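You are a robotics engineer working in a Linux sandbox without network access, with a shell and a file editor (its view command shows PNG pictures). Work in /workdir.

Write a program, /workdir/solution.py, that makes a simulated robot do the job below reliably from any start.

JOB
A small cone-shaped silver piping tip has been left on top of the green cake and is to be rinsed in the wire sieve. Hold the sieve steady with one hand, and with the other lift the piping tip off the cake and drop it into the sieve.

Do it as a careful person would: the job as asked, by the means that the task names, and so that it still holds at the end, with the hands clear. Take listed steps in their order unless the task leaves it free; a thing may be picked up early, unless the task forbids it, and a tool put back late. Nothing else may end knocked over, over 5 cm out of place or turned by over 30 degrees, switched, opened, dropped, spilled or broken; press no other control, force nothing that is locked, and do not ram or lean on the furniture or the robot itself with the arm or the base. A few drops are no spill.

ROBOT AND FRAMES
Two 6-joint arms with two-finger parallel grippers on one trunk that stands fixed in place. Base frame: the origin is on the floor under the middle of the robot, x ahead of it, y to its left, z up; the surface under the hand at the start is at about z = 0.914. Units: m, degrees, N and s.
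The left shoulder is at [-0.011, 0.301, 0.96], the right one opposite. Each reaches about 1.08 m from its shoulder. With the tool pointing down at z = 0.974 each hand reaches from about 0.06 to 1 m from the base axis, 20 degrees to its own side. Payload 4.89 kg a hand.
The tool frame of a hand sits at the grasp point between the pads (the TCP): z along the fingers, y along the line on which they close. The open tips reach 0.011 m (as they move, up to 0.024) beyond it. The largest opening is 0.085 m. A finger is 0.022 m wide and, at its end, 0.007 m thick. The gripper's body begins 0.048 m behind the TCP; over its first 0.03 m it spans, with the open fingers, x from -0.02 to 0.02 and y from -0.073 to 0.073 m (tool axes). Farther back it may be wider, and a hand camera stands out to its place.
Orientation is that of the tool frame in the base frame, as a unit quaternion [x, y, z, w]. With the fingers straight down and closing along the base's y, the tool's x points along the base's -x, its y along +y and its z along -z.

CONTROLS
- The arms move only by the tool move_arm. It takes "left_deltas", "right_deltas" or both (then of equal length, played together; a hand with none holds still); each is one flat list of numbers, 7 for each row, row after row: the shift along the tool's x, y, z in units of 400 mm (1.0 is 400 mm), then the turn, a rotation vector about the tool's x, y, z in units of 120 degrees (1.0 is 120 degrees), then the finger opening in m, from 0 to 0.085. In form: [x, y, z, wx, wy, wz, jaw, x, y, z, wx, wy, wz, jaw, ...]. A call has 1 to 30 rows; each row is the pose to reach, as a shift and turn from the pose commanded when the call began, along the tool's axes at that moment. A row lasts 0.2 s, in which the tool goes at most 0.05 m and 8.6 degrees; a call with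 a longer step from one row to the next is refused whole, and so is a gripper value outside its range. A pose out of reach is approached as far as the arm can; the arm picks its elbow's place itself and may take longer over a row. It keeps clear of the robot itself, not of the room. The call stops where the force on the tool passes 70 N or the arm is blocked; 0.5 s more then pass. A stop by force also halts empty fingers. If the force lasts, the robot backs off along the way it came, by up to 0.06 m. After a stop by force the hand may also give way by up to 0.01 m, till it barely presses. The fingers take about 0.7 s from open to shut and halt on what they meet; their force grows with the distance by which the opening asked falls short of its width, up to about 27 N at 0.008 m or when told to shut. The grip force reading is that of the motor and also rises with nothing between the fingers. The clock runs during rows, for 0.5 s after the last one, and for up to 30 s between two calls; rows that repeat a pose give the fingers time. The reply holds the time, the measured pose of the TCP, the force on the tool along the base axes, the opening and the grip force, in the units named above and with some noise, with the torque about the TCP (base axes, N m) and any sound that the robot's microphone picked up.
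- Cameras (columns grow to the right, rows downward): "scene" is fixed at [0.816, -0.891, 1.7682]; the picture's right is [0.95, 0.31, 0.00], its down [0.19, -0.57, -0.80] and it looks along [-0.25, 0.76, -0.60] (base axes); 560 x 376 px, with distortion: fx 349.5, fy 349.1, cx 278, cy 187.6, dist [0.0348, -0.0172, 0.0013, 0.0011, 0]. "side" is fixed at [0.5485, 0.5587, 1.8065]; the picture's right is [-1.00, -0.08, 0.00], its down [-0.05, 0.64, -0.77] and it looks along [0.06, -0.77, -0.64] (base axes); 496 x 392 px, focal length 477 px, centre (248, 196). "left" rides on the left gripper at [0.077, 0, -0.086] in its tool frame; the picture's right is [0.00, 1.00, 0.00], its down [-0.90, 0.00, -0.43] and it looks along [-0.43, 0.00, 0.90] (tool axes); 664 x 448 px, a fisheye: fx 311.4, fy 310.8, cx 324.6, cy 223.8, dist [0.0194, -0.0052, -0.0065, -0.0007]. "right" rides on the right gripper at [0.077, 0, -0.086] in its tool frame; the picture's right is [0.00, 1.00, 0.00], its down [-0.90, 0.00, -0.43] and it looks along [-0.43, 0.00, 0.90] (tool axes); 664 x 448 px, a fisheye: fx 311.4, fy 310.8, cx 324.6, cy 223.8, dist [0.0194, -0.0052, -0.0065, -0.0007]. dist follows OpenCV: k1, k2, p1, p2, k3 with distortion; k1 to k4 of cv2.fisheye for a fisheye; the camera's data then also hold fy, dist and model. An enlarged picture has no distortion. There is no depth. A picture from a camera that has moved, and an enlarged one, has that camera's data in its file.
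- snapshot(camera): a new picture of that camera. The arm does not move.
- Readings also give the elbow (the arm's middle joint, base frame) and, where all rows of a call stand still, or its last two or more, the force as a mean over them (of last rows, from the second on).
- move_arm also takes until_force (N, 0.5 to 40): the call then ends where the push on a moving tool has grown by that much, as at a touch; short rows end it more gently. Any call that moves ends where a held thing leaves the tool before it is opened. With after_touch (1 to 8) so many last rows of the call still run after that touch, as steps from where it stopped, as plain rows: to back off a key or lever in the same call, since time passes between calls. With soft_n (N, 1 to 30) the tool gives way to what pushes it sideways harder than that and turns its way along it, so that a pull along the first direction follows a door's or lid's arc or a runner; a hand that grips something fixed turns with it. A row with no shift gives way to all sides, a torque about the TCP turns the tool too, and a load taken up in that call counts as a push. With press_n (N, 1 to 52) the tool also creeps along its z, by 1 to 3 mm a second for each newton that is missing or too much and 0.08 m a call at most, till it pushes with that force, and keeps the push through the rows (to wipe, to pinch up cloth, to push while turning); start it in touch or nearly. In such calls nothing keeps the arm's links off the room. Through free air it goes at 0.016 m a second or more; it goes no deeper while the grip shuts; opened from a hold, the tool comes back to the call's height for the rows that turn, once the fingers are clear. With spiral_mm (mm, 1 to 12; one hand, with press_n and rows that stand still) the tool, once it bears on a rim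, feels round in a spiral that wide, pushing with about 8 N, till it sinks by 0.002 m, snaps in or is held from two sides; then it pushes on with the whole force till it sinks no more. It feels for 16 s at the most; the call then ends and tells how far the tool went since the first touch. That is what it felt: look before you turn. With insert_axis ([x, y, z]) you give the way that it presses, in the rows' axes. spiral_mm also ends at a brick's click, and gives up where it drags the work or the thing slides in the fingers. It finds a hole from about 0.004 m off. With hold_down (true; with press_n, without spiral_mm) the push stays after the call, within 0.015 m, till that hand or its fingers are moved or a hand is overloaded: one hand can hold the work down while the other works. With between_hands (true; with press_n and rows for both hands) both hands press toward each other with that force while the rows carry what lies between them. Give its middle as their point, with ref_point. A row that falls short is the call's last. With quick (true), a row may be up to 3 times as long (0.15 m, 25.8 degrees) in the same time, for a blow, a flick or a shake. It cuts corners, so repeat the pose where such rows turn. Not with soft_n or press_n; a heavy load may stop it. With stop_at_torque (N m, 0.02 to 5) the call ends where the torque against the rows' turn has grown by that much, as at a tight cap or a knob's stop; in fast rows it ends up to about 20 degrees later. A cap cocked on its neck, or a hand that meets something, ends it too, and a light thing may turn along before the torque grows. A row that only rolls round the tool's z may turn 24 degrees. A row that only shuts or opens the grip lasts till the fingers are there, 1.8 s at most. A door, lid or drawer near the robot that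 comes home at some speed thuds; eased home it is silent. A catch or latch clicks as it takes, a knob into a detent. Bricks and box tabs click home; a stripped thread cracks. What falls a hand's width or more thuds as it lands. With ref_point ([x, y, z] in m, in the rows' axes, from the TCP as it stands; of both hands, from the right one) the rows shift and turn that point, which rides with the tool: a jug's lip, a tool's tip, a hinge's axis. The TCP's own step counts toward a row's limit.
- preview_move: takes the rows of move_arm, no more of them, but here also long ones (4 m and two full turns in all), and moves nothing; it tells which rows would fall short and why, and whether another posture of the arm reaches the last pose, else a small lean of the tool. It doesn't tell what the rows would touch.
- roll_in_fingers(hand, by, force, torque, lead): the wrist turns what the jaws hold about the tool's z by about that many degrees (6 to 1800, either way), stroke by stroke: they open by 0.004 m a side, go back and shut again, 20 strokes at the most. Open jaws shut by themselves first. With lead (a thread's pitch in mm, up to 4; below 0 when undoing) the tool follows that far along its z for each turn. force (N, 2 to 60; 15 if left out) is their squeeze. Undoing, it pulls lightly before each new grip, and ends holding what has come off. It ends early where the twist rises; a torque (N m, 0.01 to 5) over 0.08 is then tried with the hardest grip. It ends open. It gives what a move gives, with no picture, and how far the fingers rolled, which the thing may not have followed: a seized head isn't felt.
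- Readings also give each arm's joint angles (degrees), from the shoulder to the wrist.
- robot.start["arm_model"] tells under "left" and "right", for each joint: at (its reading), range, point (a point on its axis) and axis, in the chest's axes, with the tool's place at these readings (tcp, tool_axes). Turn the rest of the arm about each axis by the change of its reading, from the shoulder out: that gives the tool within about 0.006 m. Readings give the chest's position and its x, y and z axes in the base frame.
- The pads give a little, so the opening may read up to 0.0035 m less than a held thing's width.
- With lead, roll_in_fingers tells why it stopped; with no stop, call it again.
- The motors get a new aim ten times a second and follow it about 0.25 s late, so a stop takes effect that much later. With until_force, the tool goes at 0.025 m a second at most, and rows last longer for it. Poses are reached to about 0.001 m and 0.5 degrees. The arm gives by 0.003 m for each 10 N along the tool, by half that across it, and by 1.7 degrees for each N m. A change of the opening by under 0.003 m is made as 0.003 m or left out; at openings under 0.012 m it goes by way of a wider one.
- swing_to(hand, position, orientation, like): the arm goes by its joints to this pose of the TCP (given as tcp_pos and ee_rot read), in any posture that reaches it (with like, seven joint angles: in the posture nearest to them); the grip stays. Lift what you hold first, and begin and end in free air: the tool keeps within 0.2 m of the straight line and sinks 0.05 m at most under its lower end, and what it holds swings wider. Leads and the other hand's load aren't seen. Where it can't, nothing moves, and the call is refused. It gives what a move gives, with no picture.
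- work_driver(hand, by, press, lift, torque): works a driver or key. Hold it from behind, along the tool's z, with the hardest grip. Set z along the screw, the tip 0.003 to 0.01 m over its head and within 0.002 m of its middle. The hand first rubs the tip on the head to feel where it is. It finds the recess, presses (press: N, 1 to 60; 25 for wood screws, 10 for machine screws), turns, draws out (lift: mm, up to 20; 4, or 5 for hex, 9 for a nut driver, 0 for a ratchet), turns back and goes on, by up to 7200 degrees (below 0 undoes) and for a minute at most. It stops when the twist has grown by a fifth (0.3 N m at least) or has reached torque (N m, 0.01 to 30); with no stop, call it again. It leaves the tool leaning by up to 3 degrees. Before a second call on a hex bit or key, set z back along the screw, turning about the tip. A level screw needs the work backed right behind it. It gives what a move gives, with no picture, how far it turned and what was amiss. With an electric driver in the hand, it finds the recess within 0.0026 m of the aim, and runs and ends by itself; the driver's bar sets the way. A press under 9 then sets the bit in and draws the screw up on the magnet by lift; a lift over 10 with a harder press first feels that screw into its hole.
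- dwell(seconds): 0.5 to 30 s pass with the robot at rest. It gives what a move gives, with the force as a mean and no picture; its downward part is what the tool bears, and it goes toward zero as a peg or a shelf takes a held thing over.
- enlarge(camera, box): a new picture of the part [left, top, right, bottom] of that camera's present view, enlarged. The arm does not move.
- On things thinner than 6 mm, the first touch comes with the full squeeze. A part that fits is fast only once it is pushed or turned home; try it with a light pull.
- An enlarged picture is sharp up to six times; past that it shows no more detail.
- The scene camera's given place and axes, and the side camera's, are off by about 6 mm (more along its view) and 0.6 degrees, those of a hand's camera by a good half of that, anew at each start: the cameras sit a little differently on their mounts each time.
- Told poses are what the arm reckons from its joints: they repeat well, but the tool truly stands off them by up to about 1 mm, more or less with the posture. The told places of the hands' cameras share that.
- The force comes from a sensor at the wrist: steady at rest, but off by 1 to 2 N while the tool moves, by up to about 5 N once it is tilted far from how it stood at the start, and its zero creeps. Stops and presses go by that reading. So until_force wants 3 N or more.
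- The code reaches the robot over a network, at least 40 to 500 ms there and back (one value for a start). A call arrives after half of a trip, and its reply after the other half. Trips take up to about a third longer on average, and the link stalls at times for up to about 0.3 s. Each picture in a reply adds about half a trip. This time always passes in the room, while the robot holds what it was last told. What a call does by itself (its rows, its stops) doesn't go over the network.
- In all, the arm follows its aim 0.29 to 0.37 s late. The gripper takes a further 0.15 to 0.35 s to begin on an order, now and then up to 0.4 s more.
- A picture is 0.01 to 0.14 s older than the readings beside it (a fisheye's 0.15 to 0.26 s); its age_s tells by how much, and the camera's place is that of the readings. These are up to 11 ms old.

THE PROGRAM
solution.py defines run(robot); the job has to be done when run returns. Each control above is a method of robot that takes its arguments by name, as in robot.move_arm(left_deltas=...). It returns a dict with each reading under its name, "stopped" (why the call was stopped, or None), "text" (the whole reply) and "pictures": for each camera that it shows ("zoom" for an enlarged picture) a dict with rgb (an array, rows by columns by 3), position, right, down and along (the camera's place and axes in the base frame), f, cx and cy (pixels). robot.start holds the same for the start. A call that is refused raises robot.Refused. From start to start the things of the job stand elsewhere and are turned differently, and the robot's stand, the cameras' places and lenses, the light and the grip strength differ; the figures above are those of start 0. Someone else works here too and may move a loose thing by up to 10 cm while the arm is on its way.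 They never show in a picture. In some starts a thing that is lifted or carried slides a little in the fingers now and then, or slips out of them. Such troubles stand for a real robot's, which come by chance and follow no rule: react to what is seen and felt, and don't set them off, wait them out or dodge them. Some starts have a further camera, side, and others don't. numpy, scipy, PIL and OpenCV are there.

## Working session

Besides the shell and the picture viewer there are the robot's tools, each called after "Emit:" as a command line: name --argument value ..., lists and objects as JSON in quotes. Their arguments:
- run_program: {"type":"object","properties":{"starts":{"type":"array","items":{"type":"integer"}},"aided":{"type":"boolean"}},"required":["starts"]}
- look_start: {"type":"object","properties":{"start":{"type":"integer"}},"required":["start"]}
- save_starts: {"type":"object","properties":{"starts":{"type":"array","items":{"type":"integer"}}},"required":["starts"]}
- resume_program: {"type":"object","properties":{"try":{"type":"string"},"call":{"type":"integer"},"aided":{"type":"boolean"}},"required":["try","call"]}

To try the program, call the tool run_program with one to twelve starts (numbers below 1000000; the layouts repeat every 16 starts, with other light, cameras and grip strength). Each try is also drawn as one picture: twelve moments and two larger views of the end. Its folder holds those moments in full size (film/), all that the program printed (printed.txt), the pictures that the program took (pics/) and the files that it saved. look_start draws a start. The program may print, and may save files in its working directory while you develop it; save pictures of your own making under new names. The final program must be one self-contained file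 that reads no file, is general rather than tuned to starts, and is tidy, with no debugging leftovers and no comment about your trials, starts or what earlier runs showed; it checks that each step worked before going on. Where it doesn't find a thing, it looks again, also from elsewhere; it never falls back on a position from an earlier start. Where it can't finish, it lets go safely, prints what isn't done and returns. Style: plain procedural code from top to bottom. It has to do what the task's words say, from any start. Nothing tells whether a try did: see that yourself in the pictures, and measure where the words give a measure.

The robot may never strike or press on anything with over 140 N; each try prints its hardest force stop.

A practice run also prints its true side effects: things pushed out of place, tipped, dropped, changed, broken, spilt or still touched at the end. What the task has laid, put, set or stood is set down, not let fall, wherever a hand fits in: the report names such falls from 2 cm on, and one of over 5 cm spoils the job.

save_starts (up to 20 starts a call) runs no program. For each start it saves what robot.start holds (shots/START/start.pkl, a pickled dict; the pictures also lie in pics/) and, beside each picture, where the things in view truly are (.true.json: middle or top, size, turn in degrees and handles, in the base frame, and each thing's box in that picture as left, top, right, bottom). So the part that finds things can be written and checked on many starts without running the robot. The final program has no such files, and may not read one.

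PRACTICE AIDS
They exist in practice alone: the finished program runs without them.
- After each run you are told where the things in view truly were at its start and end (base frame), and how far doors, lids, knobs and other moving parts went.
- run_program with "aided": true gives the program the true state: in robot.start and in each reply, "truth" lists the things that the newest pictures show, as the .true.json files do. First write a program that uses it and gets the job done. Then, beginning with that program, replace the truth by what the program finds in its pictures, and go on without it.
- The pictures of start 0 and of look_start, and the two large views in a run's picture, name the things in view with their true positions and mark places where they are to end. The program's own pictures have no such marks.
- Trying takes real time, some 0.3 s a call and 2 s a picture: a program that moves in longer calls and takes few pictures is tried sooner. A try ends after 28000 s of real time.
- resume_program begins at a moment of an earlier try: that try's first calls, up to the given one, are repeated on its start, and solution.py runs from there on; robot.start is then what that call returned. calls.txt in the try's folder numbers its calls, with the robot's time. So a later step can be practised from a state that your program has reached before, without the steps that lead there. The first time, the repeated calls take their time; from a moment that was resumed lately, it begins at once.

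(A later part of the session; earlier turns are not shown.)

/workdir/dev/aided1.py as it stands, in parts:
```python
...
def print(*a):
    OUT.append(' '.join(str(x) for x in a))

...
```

View /workdir/pics/m.png

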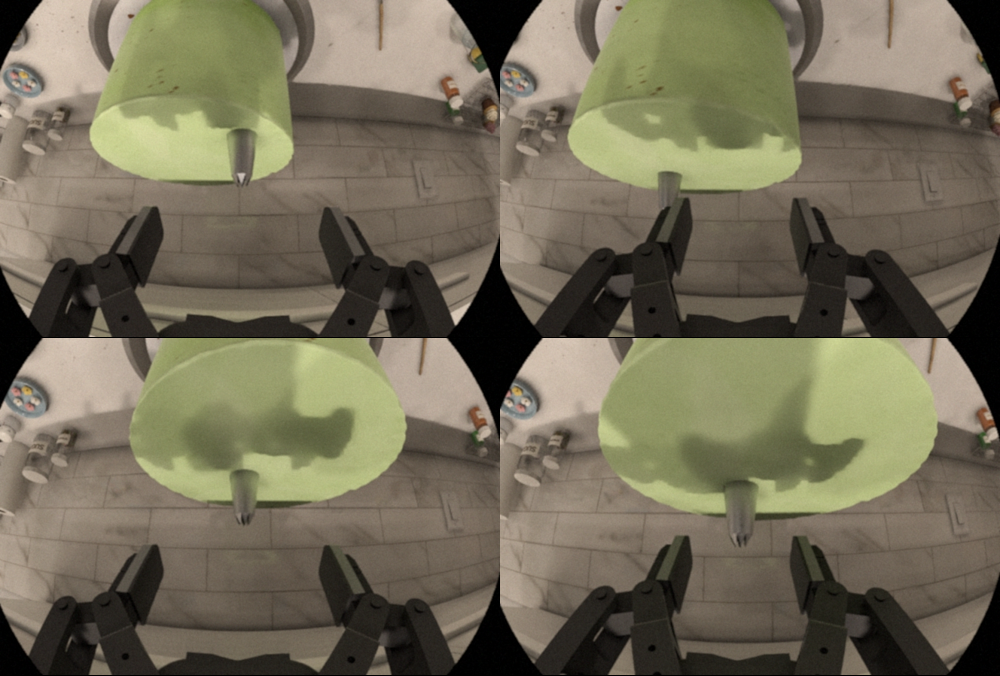

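Emit:
run_program --starts '[124,125,126,127,133,149,165,181,128,129,130,131]'

```text
start 124: the program ran to its end; ended at 94 s after 55 calls; force stops 0; side effects: none; picture: runs/033_start124/film.png
truly, at the start (base frame, m): sieve middle [0.496, -0.201, 0.96], turned 100.0 degrees; large star piping tip middle [0.849, 0.14, 1.218], turned 44.0 degrees
truly, at the end (base frame, m): sieve middle [0.497, -0.201, 0.96], turned 101.0 degrees; large star piping tip middle [0.518, -0.247, 0.926], turned -164.0 degrees; blue icing smoother middle [0.685, -0.459, 0.915], turned -87.0 degrees; white pearl dish middle [0.715, -0.24, 0.924], turned -90.0 degrees; pink icing comb middle [0.68, 0.0, 0.915], turned -90.0 degrees; large gold pearl middle [0.802, -0.351, 0.925], turned -90.0 degrees; large gold pearl middle [0.813, -0.343, 0.925], turned -90.0 degrees; large gold pearl middle [0.821, -0.355, 0.925], turned -90.0 degrees; grey pearl dish middle [0.815, -0.345, 0.924], turned -90.0 degrees; large gold pearl middle [0.811, -0.327, 0.925], turned -90.0 degrees; large gold pearl middle [0.827, -0.337, 0.925], turned -90.0 degrees; large gold pearl middle [0.835, -0.349, 0.925], turned -90.0 degrees; large gold pearl middle [0.825, -0.323, 0.925], turned -90.0 degrees; ramekin middle [0.875, -0.56, 0.937], turned -90.0 degrees
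truly, parts that move: turntable platter turns from 0 (shut) to 360 (open) degrees: 0 at the start, 0 to 0 on the way, -0 at the end
Done: the piping tip lies in the sieve.

start 125: the program ran to its end; ended at 91 s after 56 calls; force stops 0; side effects: none; picture: runs/033_start125/film.png
truly, at the start (base frame, m): sieve middle [0.484, -0.159, 0.96], turned 98.0 degrees; large star piping tip middle [0.815, 0.15, 1.218], turned 12.0 degrees
truly, at the end (base frame, m): sieve middle [0.484, -0.159, 0.96], turned 98.0 degrees; large star piping tip middle [0.511, -0.207, 0.927], turned -144.0 degrees; blue icing smoother middle [0.685, -0.409, 0.915], turned -87.0 degrees; white pearl dish middle [0.715, -0.19, 0.924], turned -90.0 degrees; pink icing comb middle [0.68, 0.05, 0.915], turned -90.0 degrees; large gold pearl middle [0.802, -0.301, 0.925], turned -90.0 degrees; large gold pearl middle [0.813, -0.293, 0.925], turned -90.0 degrees; large gold pearl middle [0.821, -0.305, 0.925], turned -90.0 degrees; large gold pearl middle [0.812, -0.277, 0.925], turned -90.0 degrees; grey pearl dish middle [0.815, -0.295, 0.924], turned -90.0 degrees; large gold pearl middle [0.827, -0.287, 0.925], turned -90.0 degrees; large gold pearl middle [0.825, -0.273, 0.925], turned -90.0 degrees; large gold pearl middle [0.835, -0.299, 0.925], turned -90.0 degrees
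truly, parts that move: turntable platter turns from 0 (shut) to 360 (open) degrees: 0 at the start, 0 to 0.1 on the way, 0.1 at the end
Done: the piping tip lies in the sieve.

start 126: the program ran to its end; ended at 101 s after 56 calls; force stops 0; side effects: none; picture: runs/033_start126/film.png
truly, at the start (base frame, m): sieve middle [0.504, -0.222, 0.96], turned 98.0 degrees; large star piping tip middle [0.846, 0.165, 1.218], turned 126.0 degrees
truly, at the end (base frame, m): sieve middle [0.504, -0.222, 0.96], turned 97.0 degrees; large star piping tip middle [0.5, -0.259, 0.939], turned 67.0 degrees; blue icing smoother middle [0.685, -0.459, 0.915], turned -87.0 degrees; white pearl dish middle [0.715, -0.24, 0.924], turned -90.0 degrees; pink icing comb middle [0.68, 0.0, 0.915], turned -90.0 degrees; large gold pearl middle [0.802, -0.351, 0.925], turned -90.0 degrees; large gold pearl middle [0.813, -0.342, 0.925], turned -90.0 degrees; large gold pearl middle [0.822, -0.355, 0.925], turned -90.0 degrees; grey pearl dish middle [0.815, -0.345, 0.924], turned -90.0 degrees; large gold pearl middle [0.812, -0.327, 0.925], turned -90.0 degrees; large gold pearl middle [0.827, -0.337, 0.925], turned -90.0 degrees; large gold pearl middle [0.835, -0.349, 0.925], turned -90.0 degrees; large gold pearl middle [0.825, -0.322, 0.925], turned -90.0 degrees; ramekin middle [0.875, -0.56, 0.937], turned -90.0 degrees
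truly, parts that move: turntable platter turns from 0 (shut) to 360 (open) degrees: 0 at the start, 0 to 0 on the way, -0 at the end
Done: the piping tip lies in the sieve.

start 127: the program ran to its end; ended at 90 s after 56 calls; force stops 0; side effects: none; picture: runs/033_start127/film.png
truly, at the start (base frame, m): sieve middle [0.456, 0.065, 0.96], turned -87.0 degrees; large star piping tip middle [0.865, 0.17, 1.218], turned -111.0 degrees
truly, at the end (base frame, m): sieve middle [0.457, 0.065, 0.96], turned -87.0 degrees; large star piping tip middle [0.459, 0.104, 0.929], turned -150.0 degrees; small gold pearl middle [0.708, -0.202, 0.922], turned -90.0 degrees; small gold pearl middle [0.706, -0.214, 0.922], turned -90.0 degrees; small gold pearl middle [0.716, -0.193, 0.922], turned -90.0 degrees; small gold pearl middle [0.712, -0.209, 0.922], turned -90.0 degrees; white pearl dish middle [0.715, -0.19, 0.924], turned -90.0 degrees; small gold pearl middle [0.716, -0.201, 0.922], turned -90.0 degrees; small gold pearl middle [0.726, -0.19, 0.922], turned -90.0 degrees; small gold pearl middle [0.725, -0.203, 0.922], turned -90.0 degrees; small gold pearl middle [0.731, -0.197, 0.922], turned -90.0 degrees; small gold pearl middle [0.737, -0.191, 0.922], turned -90.0 degrees; pink icing comb middle [0.68, 0.05, 0.915], turned -90.0 degrees; small paint bowl middle [0.728, 0.33, 0.937], turned -90.0 degrees; blue icing smoother middle [0.685, -0.409, 0.915], turned -87.0 degrees; green cake middle [0.885, 0.154, 1.122], turned -90.0 degrees
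truly, parts that move: turntable platter turns from 0 (shut) to 360 (open) degrees: 0 at the start, 0 to 0 on the way, 0 at the end; wooden paint brush bristles turns from 0 (shut) to 55 (open) degrees: 0.3 at the start, 0.3 to 0.3 on the way, 0.3 at the end
Done: the piping tip lies in the sieve.

start 133: the program ran to its end; ended at 103 s after 56 calls; force stops 0; side effects: none; picture: runs/033_start133/film.png
truly, at the start (base frame, m): sieve middle [0.469, -0.136, 0.96], turned 89.0 degrees; large star piping tip middle [0.815, 0.08, 1.218], turned 19.0 degrees
truly, at the end (base frame, m): sieve middle [0.471, -0.136, 0.96], turned 90.0 degrees; large star piping tip middle [0.493, -0.192, 0.927], turned -168.0 degrees; blue icing smoother middle [0.635, -0.459, 0.915], turned -87.0 degrees; pink icing comb middle [0.63, 0.0, 0.915], turned -90.0 degrees; white pearl dish middle [0.665, -0.24, 0.924], turned -90.0 degrees; large gold pearl middle [0.752, -0.351, 0.925], turned -90.0 degrees; large gold pearl middle [0.763, -0.343, 0.925], turned -90.0 degrees; large gold pearl middle [0.761, -0.327, 0.925], turned -90.0 degrees; grey pearl dish middle [0.765, -0.345, 0.924], turned -90.0 degrees; large gold pearl middle [0.771, -0.355, 0.925], turned -90.0 degrees; large gold pearl middle [0.777, -0.337, 0.925], turned -90.0 degrees; large gold pearl middle [0.775, -0.323, 0.925], turned -90.0 degrees; large gold pearl middle [0.785, -0.349, 0.925], turned -90.0 degrees; green cake middle [0.835, 0.103, 1.122], turned -90.0 degrees; turntable platter middle [0.831, 0.095, 1.037], turned to -0.0 degrees (shut 0.0, open 360.0)
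truly, parts that move: turntable platter turns from 0 (shut) to 360 (open) degrees: 0 at the start, 0 to 0 on the way, -0 at the end
Done: the piping tip lies in the sieve.

start 149: the program ran to its end; ended at 100 s after 56 calls; force stops 0; side effects: none; picture: runs/033_start149/film.png
truly, at the start (base frame, m): sieve middle [0.469, -0.136, 0.96], turned 90.0 degrees; large star piping tip middle [0.815, 0.08, 1.218], turned 19.0 degrees
truly, at the end (base frame, m): sieve middle [0.469, -0.136, 0.96], turned 90.0 degrees; large star piping tip middle [0.462, -0.202, 0.928], turned 10.0 degrees; blue icing smoother middle [0.635, -0.459, 0.915], turned -87.0 degrees; pink icing comb middle [0.63, 0.0, 0.915], turned -90.0 degrees; white pearl dish middle [0.665, -0.24, 0.924], turned -90.0 degrees; small gold pearl middle [0.66, -0.271, 0.922], turned -90.0 degrees; large gold pearl middle [0.752, -0.351, 0.925], turned -90.0 degrees; large gold pearl middle [0.763, -0.342, 0.925], turned -90.0 degrees; large gold pearl middle [0.762, -0.327, 0.925], turned -90.0 degrees; grey pearl dish middle [0.765, -0.345, 0.924], turned -90.0 degrees; large gold pearl middle [0.772, -0.355, 0.925], turned -90.0 degrees; large gold pearl middle [0.777, -0.337, 0.925], turned -90.0 degrees; large gold pearl middle [0.775, -0.322, 0.925], turned -90.0 degrees; large gold pearl middle [0.785, -0.349, 0.925], turned -90.0 degrees; green cake middle [0.835, 0.104, 1.122], turned -90.0 degrees; turntable platter middle [0.831, 0.095, 1.037], turned to 0.0 degrees (shut 0.0, open 360.0)
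truly, parts that move: turntable platter turns from 0 (shut) to 360 (open) degrees: 0 at the start, 0 to 0 on the way, 0 at the end
Done: the piping tip lies in the sieve.

start 165: the program ran to its end; ended at 180 s after 92 calls; force stops 0; side effects: none; picture: runs/033_start165/film.png
truly, at the start (base frame, m): sieve middle [0.469, -0.136, 0.96], turned 89.0 degrees; large star piping tip middle [0.815, 0.08, 1.218], turned 19.0 degrees
truly, at the end (base frame, m): sieve middle [0.474, -0.121, 0.953], turned 85.0 degrees; large star piping tip middle [0.468, -0.175, 0.932], turned 14.0 degrees; pink icing comb middle [0.63, 0.0, 0.915], turned -90.0 degrees; white pearl dish middle [0.665, -0.24, 0.924], turned -90.0 degrees; small gold pearl middle [0.66, -0.272, 0.922], turned -90.0 degrees; blue icing smoother middle [0.635, -0.459, 0.915], turned -87.0 degrees; large gold pearl middle [0.752, -0.351, 0.925], turned -90.0 degrees; large gold pearl middle [0.761, -0.327, 0.925], turned -90.0 degrees; large gold pearl middle [0.775, -0.323, 0.925], turned -90.0 degrees; large gold pearl middle [0.763, -0.343, 0.925], turned -90.0 degrees; green cake middle [0.835, 0.103, 1.122], turned -90.0 degrees; grey pearl dish middle [0.765, -0.345, 0.924], turned -90.0 degrees; large gold pearl middle [0.771, -0.355, 0.925], turned -90.0 degrees; large gold pearl middle [0.777, -0.337, 0.925], turned -90.0 degrees; turntable platter middle [0.831, 0.095, 1.037], turned to 0.0 degrees (shut 0.0, open 360.0); cake board middle [0.832, 0.101, 1.045], turned -90.0 degrees
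truly, parts that move: turntable platter turns from 0 (shut) to 360 (open) degrees: 0 at the start, 0 to 0 on the way, 0 at the end
Done: the piping tip lies in the sieve.

start 181: the program ran to its end; ended at 149 s after 89 calls; force stops 0; side effects: none; picture: runs/033_start181/film.png
truly, at the start (base frame, m): sieve middle [0.469, -0.136, 0.96], turned 89.0 degrees; large star piping tip middle [0.815, 0.08, 1.218], turned 19.0 degrees
truly, at the end (base frame, m): sieve middle [0.459, -0.125, 0.953], turned 90.0 degrees; large star piping tip middle [0.457, -0.177, 0.932], turned 18.0 degrees; small gold pearl middle [0.658, -0.252, 0.922], turned -90.0 degrees; pink icing comb middle [0.63, 0.0, 0.915], turned -90.0 degrees; white pearl dish middle [0.665, -0.24, 0.924], turned -90.0 degrees; small gold pearl middle [0.655, -0.264, 0.922], turned -90.0 degrees; small gold pearl middle [0.66, -0.272, 0.922], turned -90.0 degrees; small gold pearl middle [0.679, -0.26, 0.922], turned -90.0 degrees; small gold pearl middle [0.677, -0.27, 0.922], turned -90.0 degrees; blue icing smoother middle [0.635, -0.459, 0.915], turned -87.0 degrees; large gold pearl middle [0.752, -0.351, 0.925], turned -90.0 degrees; large gold pearl middle [0.761, -0.327, 0.925], turned -90.0 degrees; large gold pearl middle [0.763, -0.343, 0.925], turned -90.0 degrees; large gold pearl middle [0.775, -0.323, 0.925], turned -90.0 degrees; grey pearl dish middle [0.765, -0.345, 0.924], turned -90.0 degrees; large gold pearl middle [0.771, -0.355, 0.925], turned -90.0 degrees
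truly, parts that move: turntable platter turns from 0 (shut) to 360 (open) degrees: 0 at the start, 0 to 0 on the way, 0 at the end
Done: the piping tip lies in the sieve.

start 128: the program ran to its end; ended at 95 s after 56 calls; force stops 0; side effects: none; picture: runs/033_start128/film.png
truly, at the start (base frame, m): sieve middle [0.476, -0.314, 0.96], turned -95.0 degrees; large star piping tip middle [0.819, 0.083, 1.218], turned 45.0 degrees
truly, at the end (base frame, m): sieve middle [0.475, -0.314, 0.96], turned -95.0 degrees; large star piping tip middle [0.485, -0.272, 0.928], turned 31.0 degrees; blue icing smoother middle [0.685, -0.459, 0.915], turned -87.0 degrees; white pearl dish middle [0.715, -0.24, 0.924], turned -90.0 degrees; pink icing comb middle [0.68, 0.0, 0.915], turned -90.0 degrees; large gold pearl middle [0.812, -0.327, 0.925], turned -90.0 degrees; large gold pearl middle [0.802, -0.351, 0.925], turned -90.0 degrees; large gold pearl middle [0.813, -0.342, 0.925], turned -90.0 degrees; large gold pearl middle [0.825, -0.322, 0.925], turned -90.0 degrees; grey pearl dish middle [0.815, -0.345, 0.924], turned -90.0 degrees; large gold pearl middle [0.827, -0.337, 0.925], turned -90.0 degrees; large gold pearl middle [0.822, -0.355, 0.925], turned -90.0 degrees
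truly, parts that move: turntable platter turns from 0 (shut) to 360 (open) degrees: 0 at the start, 0 to 0.1 on the way, 0.1 at the end
Done: the piping tip lies in the sieve.

start 129: the program ran to its end; ended at 97 s after 55 calls; force stops 0; side effects: none; picture: runs/033_start129/film.png
truly, at the start (base frame, m): sieve middle [0.464, -0.146, 0.96], turned -81.0 degrees; large star piping tip middle [0.859, 0.109, 1.218], turned -2.0 degrees
truly, at the end (base frame, m): sieve middle [0.464, -0.146, 0.96], turned -81.0 degrees; large star piping tip middle [0.451, -0.108, 0.929], turned 30.0 degrees; blue icing smoother middle [0.685, -0.409, 0.915], turned -87.0 degrees; small gold pearl middle [0.705, -0.214, 0.922], turned -90.0 degrees; small gold pearl middle [0.71, -0.222, 0.922], turned -90.0 degrees; pink icing comb middle [0.68, 0.05, 0.915], turned -90.0 degrees; small gold pearl middle [0.712, -0.209, 0.922], turned -90.0 degrees; small gold pearl middle [0.718, -0.219, 0.922], turned -90.0 degrees; small gold pearl middle [0.708, -0.202, 0.922], turned -90.0 degrees; small gold pearl middle [0.721, -0.211, 0.922], turned -90.0 degrees; small gold pearl middle [0.727, -0.22, 0.922], turned -90.0 degrees; small gold pearl middle [0.716, -0.193, 0.922], turned -90.0 degrees; small gold pearl middle [0.729, -0.21, 0.922], turned -90.0 degrees; white pearl dish middle [0.715, -0.19, 0.924], turned -90.0 degrees; small gold pearl middle [0.734, -0.217, 0.922], turned -90.0 degrees; small gold pearl middle [0.726, -0.19, 0.922], turned -90.0 degrees
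truly, parts that move: turntable platter turns from 0 (shut) to 360 (open) degrees: 0 at the start, 0 to 0 on the way, 0 at the end
Done: the piping tip lies in the sieve.

start 130: the program ran to its end; ended at 96 s after 56 calls; force stops 0; side effects: none; picture: runs/033_start130/film.png
truly, at the start (base frame, m): sieve middle [0.502, -0.286, 0.96], turned -80.0 degrees; large star piping tip middle [0.832, 0.174, 1.218], turned 126.0 degrees
truly, at the end (base frame, m): sieve middle [0.502, -0.286, 0.96], turned -80.0 degrees; large star piping tip middle [0.48, -0.22, 0.94], turned 51.0 degrees; blue icing smoother middle [0.685, -0.409, 0.915], turned -87.0 degrees; white pearl dish middle [0.715, -0.19, 0.924], turned -90.0 degrees; pink icing comb middle [0.68, 0.05, 0.915], turned -90.0 degrees; large gold pearl middle [0.802, -0.301, 0.925], turned -90.0 degrees; ramekin middle [0.875, -0.51, 0.937], turned -90.0 degrees; large gold pearl middle [0.821, -0.305, 0.925], turned -90.0 degrees; large gold pearl middle [0.813, -0.293, 0.925], turned -90.0 degrees; grey pearl dish middle [0.815, -0.295, 0.924], turned -90.0 degrees; large gold pearl middle [0.812, -0.277, 0.925], turned -90.0 degrees; large gold pearl middle [0.827, -0.287, 0.925], turned -90.0 degrees; large gold pearl middle [0.835, -0.299, 0.925], turned -90.0 degrees; large gold pearl middle [0.825, -0.273, 0.925], turned -90.0 degrees
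truly, parts that move: turntable platter turns from 0 (shut) to 360 (open) degrees: 0 at the start, -0.1 to 0 on the way, -0.1 at the end
Done: the piping tip lies in the sieve.

start 131: the program ran to its end; ended at 117 s after 60 calls; force stops 0; side effects: none; picture: runs/033_start131/film.png
truly, at the start (base frame, m): sieve middle [0.518, 0.057, 0.96], turned 98.0 degrees; large star piping tip middle [0.84, 0.102, 1.218], turned 94.0 degrees
truly, at the end (base frame, m): sieve middle [0.517, 0.057, 0.96], turned 99.0 degrees; large star piping tip middle [0.517, 0.02, 0.939], turned 60.0 degrees; pink icing comb middle [0.68, 0.05, 0.915], turned -90.0 degrees; small gold pearl middle [0.705, -0.214, 0.922], turned -90.0 degrees; small gold pearl middle [0.708, -0.202, 0.922], turned -90.0 degrees; small gold pearl middle [0.71, -0.222, 0.922], turned -90.0 degrees; small gold pearl middle [0.712, -0.209, 0.922], turned -90.0 degrees; small gold pearl middle [0.716, -0.202, 0.922], turned -90.0 degrees; small gold pearl middle [0.716, -0.193, 0.922], turned -90.0 degrees; small gold pearl middle [0.718, -0.219, 0.922], turned -90.0 degrees; small gold pearl middle [0.721, -0.211, 0.922], turned -90.0 degrees; white pearl dish middle [0.715, -0.19, 0.924], turned -90.0 degrees; small gold pearl middle [0.725, -0.203, 0.922], turned -90.0 degrees; small gold pearl middle [0.727, -0.22, 0.922], turned -90.0 degrees; small gold pearl middle [0.726, -0.19, 0.922], turned -90.0 degrees; small gold pearl middle [0.729, -0.21, 0.922], turned -90.0 degrees
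truly, parts that move: turntable platter turns from 0 (shut) to 360 (open) degrees: 0 at the start, 0 to 0.1 on the way, 0.1 at the end
Done: the piping tip lies in the sieve.
```

```bash
cd /workdir && python3 - <<'EOF'
import glob
from PIL import Image
for d in sorted(glob.glob('runs/03[23]_start*')):
    seq=''.join({'snapshot':'s','enlarge':'e','move_arm':'m','dwell':'D'}[l.split()[-1]] for l in open(d+'/calls.txt') if l.strip())
    print(d[5:],seq)
W,H=330,220
m=Image.new('RGB',(W*4,H*4))
for r,st in enumerate((165,181)):
    fs=sorted(glob.glob(f'runs/033_start{st}/film/*.png'))
    print([f.split('/')[-1] for f in fs])
    for k,i in enumerate((0,1,2,3,4,5,9,11)):
        im=Image.open(fs[i]).convert('RGB'); w,h=im.size
        im=im.crop((int(w*.1),int(h*.4),int(w*.7),h)).resize((W,H))
        m.paste(im,((k%4)*W,(2*r+k//4)*H))
m.save('pics/m.png')
EOF
```

```text
032_start112 smsmmsemsemsemsemsesemsssmsemsemmsemmmmmmmmmDmsemmsemsem
032_start113 smsmmsemsemsemsemsesemsssmsemsemmsemmmmmmmmmDmsemmsemsem
032_start114 smsmmsemsemsemsemsesemsssmsemsemmsemmmmmmmmmDmsemmsemsem
032_start115 smsmmsemsemsemsemsesemsssmsemsemsemmsemmmmmmmmmDmsemmsemsem
032_start116 smsmmsemsemsemsemsesemsssmsemsemmsemmmmmmmmmDmsemmsemsem
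032_start117 smsmmsemsemsemsemsesemsssmsemsemmsemmmmmmmmmDmsemmsemsem
032_start118 smsmmsemsemsemsemsesemsssmsemsemmsemmmmmmmmmDmsemmsemsem
032_start119 smsmmsemsemsemsemsesemsssmsemsemmsemmmmmmmmmDmsemmsemsem
032_start120 smsmmsemsemsemsemsesemsssmsemsemmsemmmmmmmmmDmsemmsemsem
032_start121 smsmmsemsemsemsemsesemsssmsemsemmsemmDmsemsmssssemseemmsemmmmmmmmmDmsemmsemsem
032_start122 smsmmsemsemsemsemsesemsssmsemsemmsemmmmmmmmmDmsemmsemsem
032_start123 smsmmsemsemsemsemsesemsssmsemseemseemmsemmmmmmmmmDmsemmsemsem
033_start124 smsmmsemsemsemsemsesemsssmsemsemmsemmmmmmmmDmsemmsemsem
033_start125 smsmmsemsemsemsemsesemsssmsemsemmsemmmmmmmmmDmsemmsemsem
033_start126 smsmmsemsemsemsemsesemsssmsemsemmsemmmmmmmmmDmsemmsemsem
033_start127 smsmmsemsemsemsemsesemsssmsemsemmsemmmmmmmmmDmsemmsemsem
033_start128 smsmmsemsemsemsemsesemsssmsemsemmsemmmmmmmmmDmsemmsemsem
033_start129 smsmmsemsemsemsemsesemsssmsemsemmsemmmmmmmmDmsemmsemsem
033_start130 smsmmsemsemsemsemsesemsssmsemsemmsemmmmmmmmmDmsemmsemsem
033_start131 smsmmsemsemsemsemsesemsssmsemseemsemmsemmmmmmmmmDmsemmsemsem
033_start133 smsmmsemsemsemsemsesemsssmsemsemmsemmmmmmmmmDmsemmsemsem
033_start149 smsmmsemsemsemsemsesemsssmsemsemmsemmmmmmmmmDmsemmsemsem
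033_start165 smsmmsemsemsemmmsemsemsemsemsemsemmmmmsemsemsemsemsemsesemsssmsemsemmsemmmmmmmmmDmsemmsemsem
033_start181 smsmmsemsemmmsemsemsemsemsemsemmmmmsemsemsemsemsemsesemsssmsemsemmsemmmmmmmmmDmsemmsemsem
['00_0s.png', '01_11s.png', '02_34s.png', '03_50s.png', '04_62s.png', '05_84s.png', '06_96s.png', '07_113s.png', '08_129s.png', '09_144s.png', '10_170s.png', '11_180s.png']
['00_0s.png', '01_14s.png', '02_33s.png', '03_43s.png', '04_53s.png', '05_67s.png', '06_84s.png', '07_95s.png', '08_105s.png', '09_117s.png', '10_140s.png', '11_149s.png']
```

View /workdir/pics/m.png

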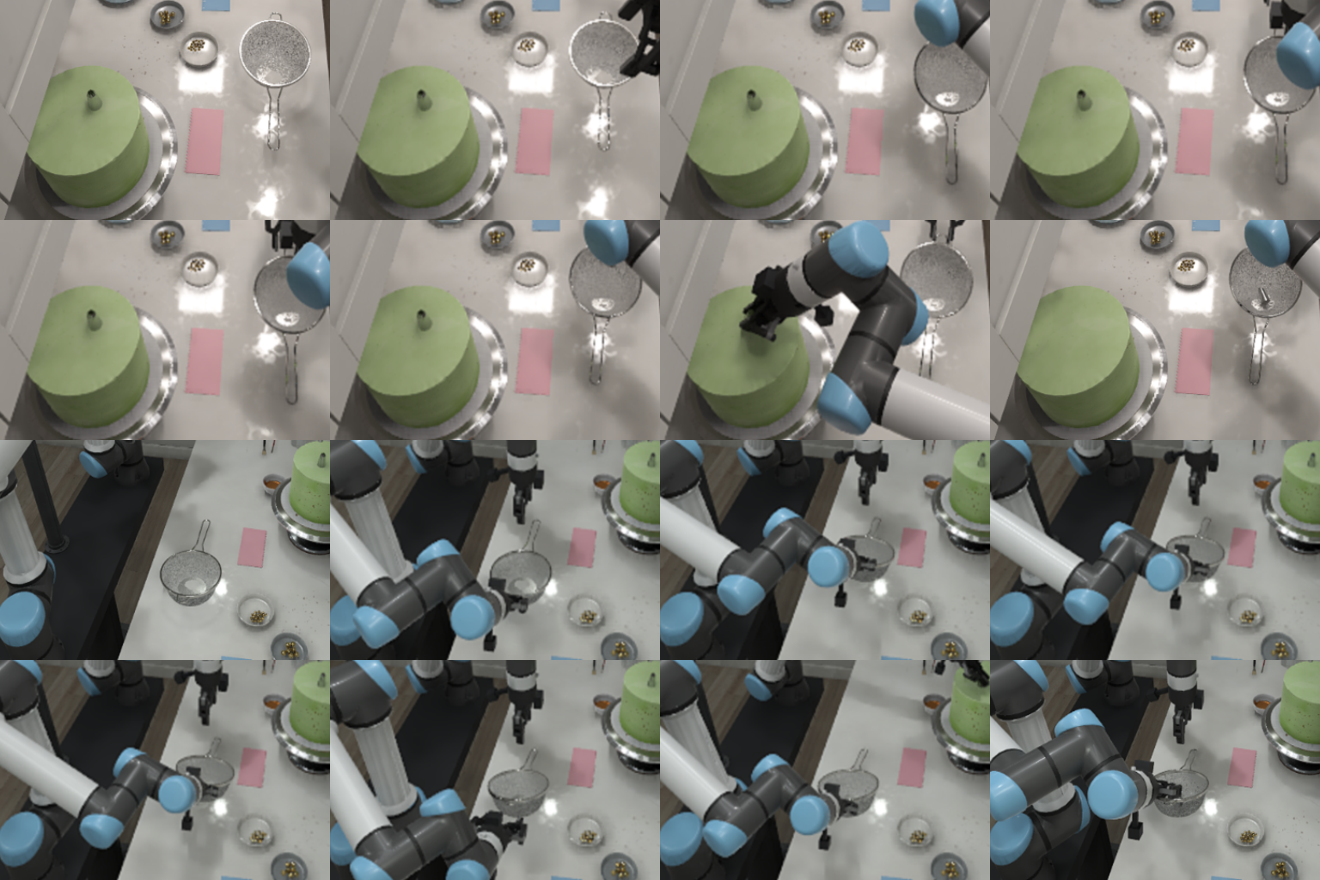

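```bash
cd /workdir && python3 - <<'EOF'
import glob,numpy as np
for d in sorted(glob.glob('runs/03[23]_start*')+glob.glob('runs/023_start*')):
    L=[l.split() for l in open(d+'/calls.txt') if l.strip()]
    k=max(i for i,l in enumerate(L) if l[-1]=='dwell'); j=max(i for i,l in enumerate(L[:k]) if l[-1]=='enlarge')
    t=np.array([float(l[1]) for l in L[j:k+1]])
    if len(t)!=11 or d[-3:] in('108','113','125','140'): print(d[5:],j+1,np.diff(t).round(1))
EOF
grep -h "left the tool\|leaves\|lost" runs/*/out.txt | cut -c1-260 | head; grep -l "left the tool" runs/*/out.txt
```

```text
023_start108 38 [6.1 2.2 2.  2.4 4.4 2.2 2.4 2.  2.5 2.4]
032_start113 35 [4.7 2.  1.8 2.  3.6 1.9 2.2 1.8 2.2 2.2]
033_start124 35 [6.2 2.1 1.8 1.9 4.6 1.4 1.9 1.9 2.2]
033_start125 35 [4.9 1.9 1.8 1.7 4.4 2.  2.1 1.7 2.2 2. ]
033_start129 35 [5.6 2.2 1.7 2.  4.  1.9 1.7 2.  2.2]
down 32.4 stopped in row 6 (left hand): the held thing left the tool; the commanded pose is now the measured one [0.443, -0.2897, 0.9599] w 0.0 27.9 F [-0.12, -1.05, 0.2] [51.5, 39.6, 0.0, 66.9, 118.2, 88.0, -8.5] ['stopped in row 6 (left hand): the held thing
138.0 l <genexpr> [0.4766, -0.2585, 1.0693] w0.0 ['heard: thud', 'stopped in row 14 (left hand): the held thing left the tool; the commanded pose is now the measured one']
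101.5 l drop_in_sieve [0.5217, 0.0275, 0.9847] w0.0 ['stopped in row 6 (left hand): the held thing left the tool; the commanded pose is now the measured one']
runs/004_start4/out.txt
runs/012_start0/out.txt
runs/013_start3/out.txt
```

```bash
cd /workdir && cmp solution.py dev/final_v2.py && cat > solution.py <<'EOF'
def run(robot):
    s=robot.start
    print(s['t'], s['stopped'], s['left_tcp_pos'], s['left_grip_width'])
EOF
```

```text
(no output)
```

Emit:
resume_program --try "033_start124" --call 41

```text
start 124: the program ran to its end; ended at 74 s after 0 calls; force stops 0; side effects: sieve is still touched; picture: runs/034_start124/film.png
truly, at the start (base frame, m): sieve middle [0.496, -0.201, 0.96], turned 100.0 degrees; large star piping tip middle [0.849, 0.14, 1.218], turned 44.0 degrees
truly, at the end (base frame, m): sieve middle [0.496, -0.201, 0.96], turned 101.0 degrees; large star piping tip middle [0.505, -0.254, 0.927], turned 40.0 degrees; blue icing smoother middle [0.685, -0.459, 0.915], turned -87.0 degrees; small gold pearl middle [0.708, -0.252, 0.922], turned -90.0 degrees; white pearl dish middle [0.715, -0.24, 0.924], turned -90.0 degrees; small gold pearl middle [0.716, -0.243, 0.922], turned -90.0 degrees; small gold pearl middle [0.721, -0.261, 0.922], turned -90.0 degrees; small gold pearl middle [0.725, -0.253, 0.922], turned -90.0 degrees; small gold pearl middle [0.726, -0.24, 0.922], turned -90.0 degrees; small gold pearl middle [0.729, -0.26, 0.922], turned -90.0 degrees; small gold pearl middle [0.731, -0.247, 0.922], turned -90.0 degrees; small gold pearl middle [0.737, -0.259, 0.922], turned -90.0 degrees; small gold pearl middle [0.738, -0.251, 0.922], turned -90.0 degrees; small gold pearl middle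 [0.745, -0.245, 0.922], turned -90.0 degrees; large gold pearl middle [0.802, -0.351, 0.925], turned -90.0 degrees; large gold pearl middle [0.813, -0.343, 0.925], turned -90.0 degrees
truly, parts that move: turntable platter turns from 0 (shut) to 360 (open) degrees: 0 at the start, 0 to 0 on the way, -0 at the end
74.4 stopped in row 5 (left hand): the held thing left the tool; the commanded pose is now the measured one [0.5063, -0.2502, 0.9855] 0.0
```

Emit:
resume_program --try "033_start129" --call 41

```text
start 129: the program ran to its end; ended at 76 s after 0 calls; force stops 0; side effects: sieve is still touched; picture: runs/035_start129/film.png
truly, at the start (base frame, m): sieve middle [0.464, -0.146, 0.96], turned -81.0 degrees; large star piping tip middle [0.859, 0.109, 1.218], turned -2.0 degrees
truly, at the end (base frame, m): sieve middle [0.464, -0.146, 0.96], turned -81.0 degrees; large star piping tip middle [0.451, -0.108, 0.929], turned 29.0 degrees; small gold pearl middle [0.716, -0.202, 0.922], turned -90.0 degrees; small gold pearl middle [0.716, -0.193, 0.922], turned -90.0 degrees; white pearl dish middle [0.715, -0.19, 0.924], turned -90.0 degrees; small gold pearl middle [0.725, -0.203, 0.922], turned -90.0 degrees; small gold pearl middle [0.729, -0.21, 0.922], turned -90.0 degrees; small gold pearl middle [0.726, -0.19, 0.922], turned -90.0 degrees; small gold pearl middle [0.734, -0.217, 0.922], turned -90.0 degrees; small gold pearl middle [0.731, -0.197, 0.922], turned -90.0 degrees; blue icing smoother middle [0.685, -0.409, 0.915], turned -87.0 degrees; small gold pearl middle [0.737, -0.209, 0.922], turned -90.0 degrees; small gold pearl middle [0.738, -0.201, 0.922], turned -90.0 degrees; small gold pearl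 middle [0.737, -0.191, 0.922], turned -90.0 degrees; pink icing comb middle [0.68, 0.05, 0.915], turned -90.0 degrees; small gold pearl middle [0.745, -0.195, 0.922], turned -90.0 degrees
truly, parts that move: turntable platter turns from 0 (shut) to 360 (open) degrees: 0 at the start, 0 to 0 on the way, 0 at the end
76.3 stopped in row 6 (left hand): the held thing left the tool; the commanded pose is now the measured one [0.4563, -0.0938, 0.9851] 0.0
```

```bash
cd /workdir && cp dev/final_v2.py solution.py && wc -l solution.py
```

```text
960 solution.py
```

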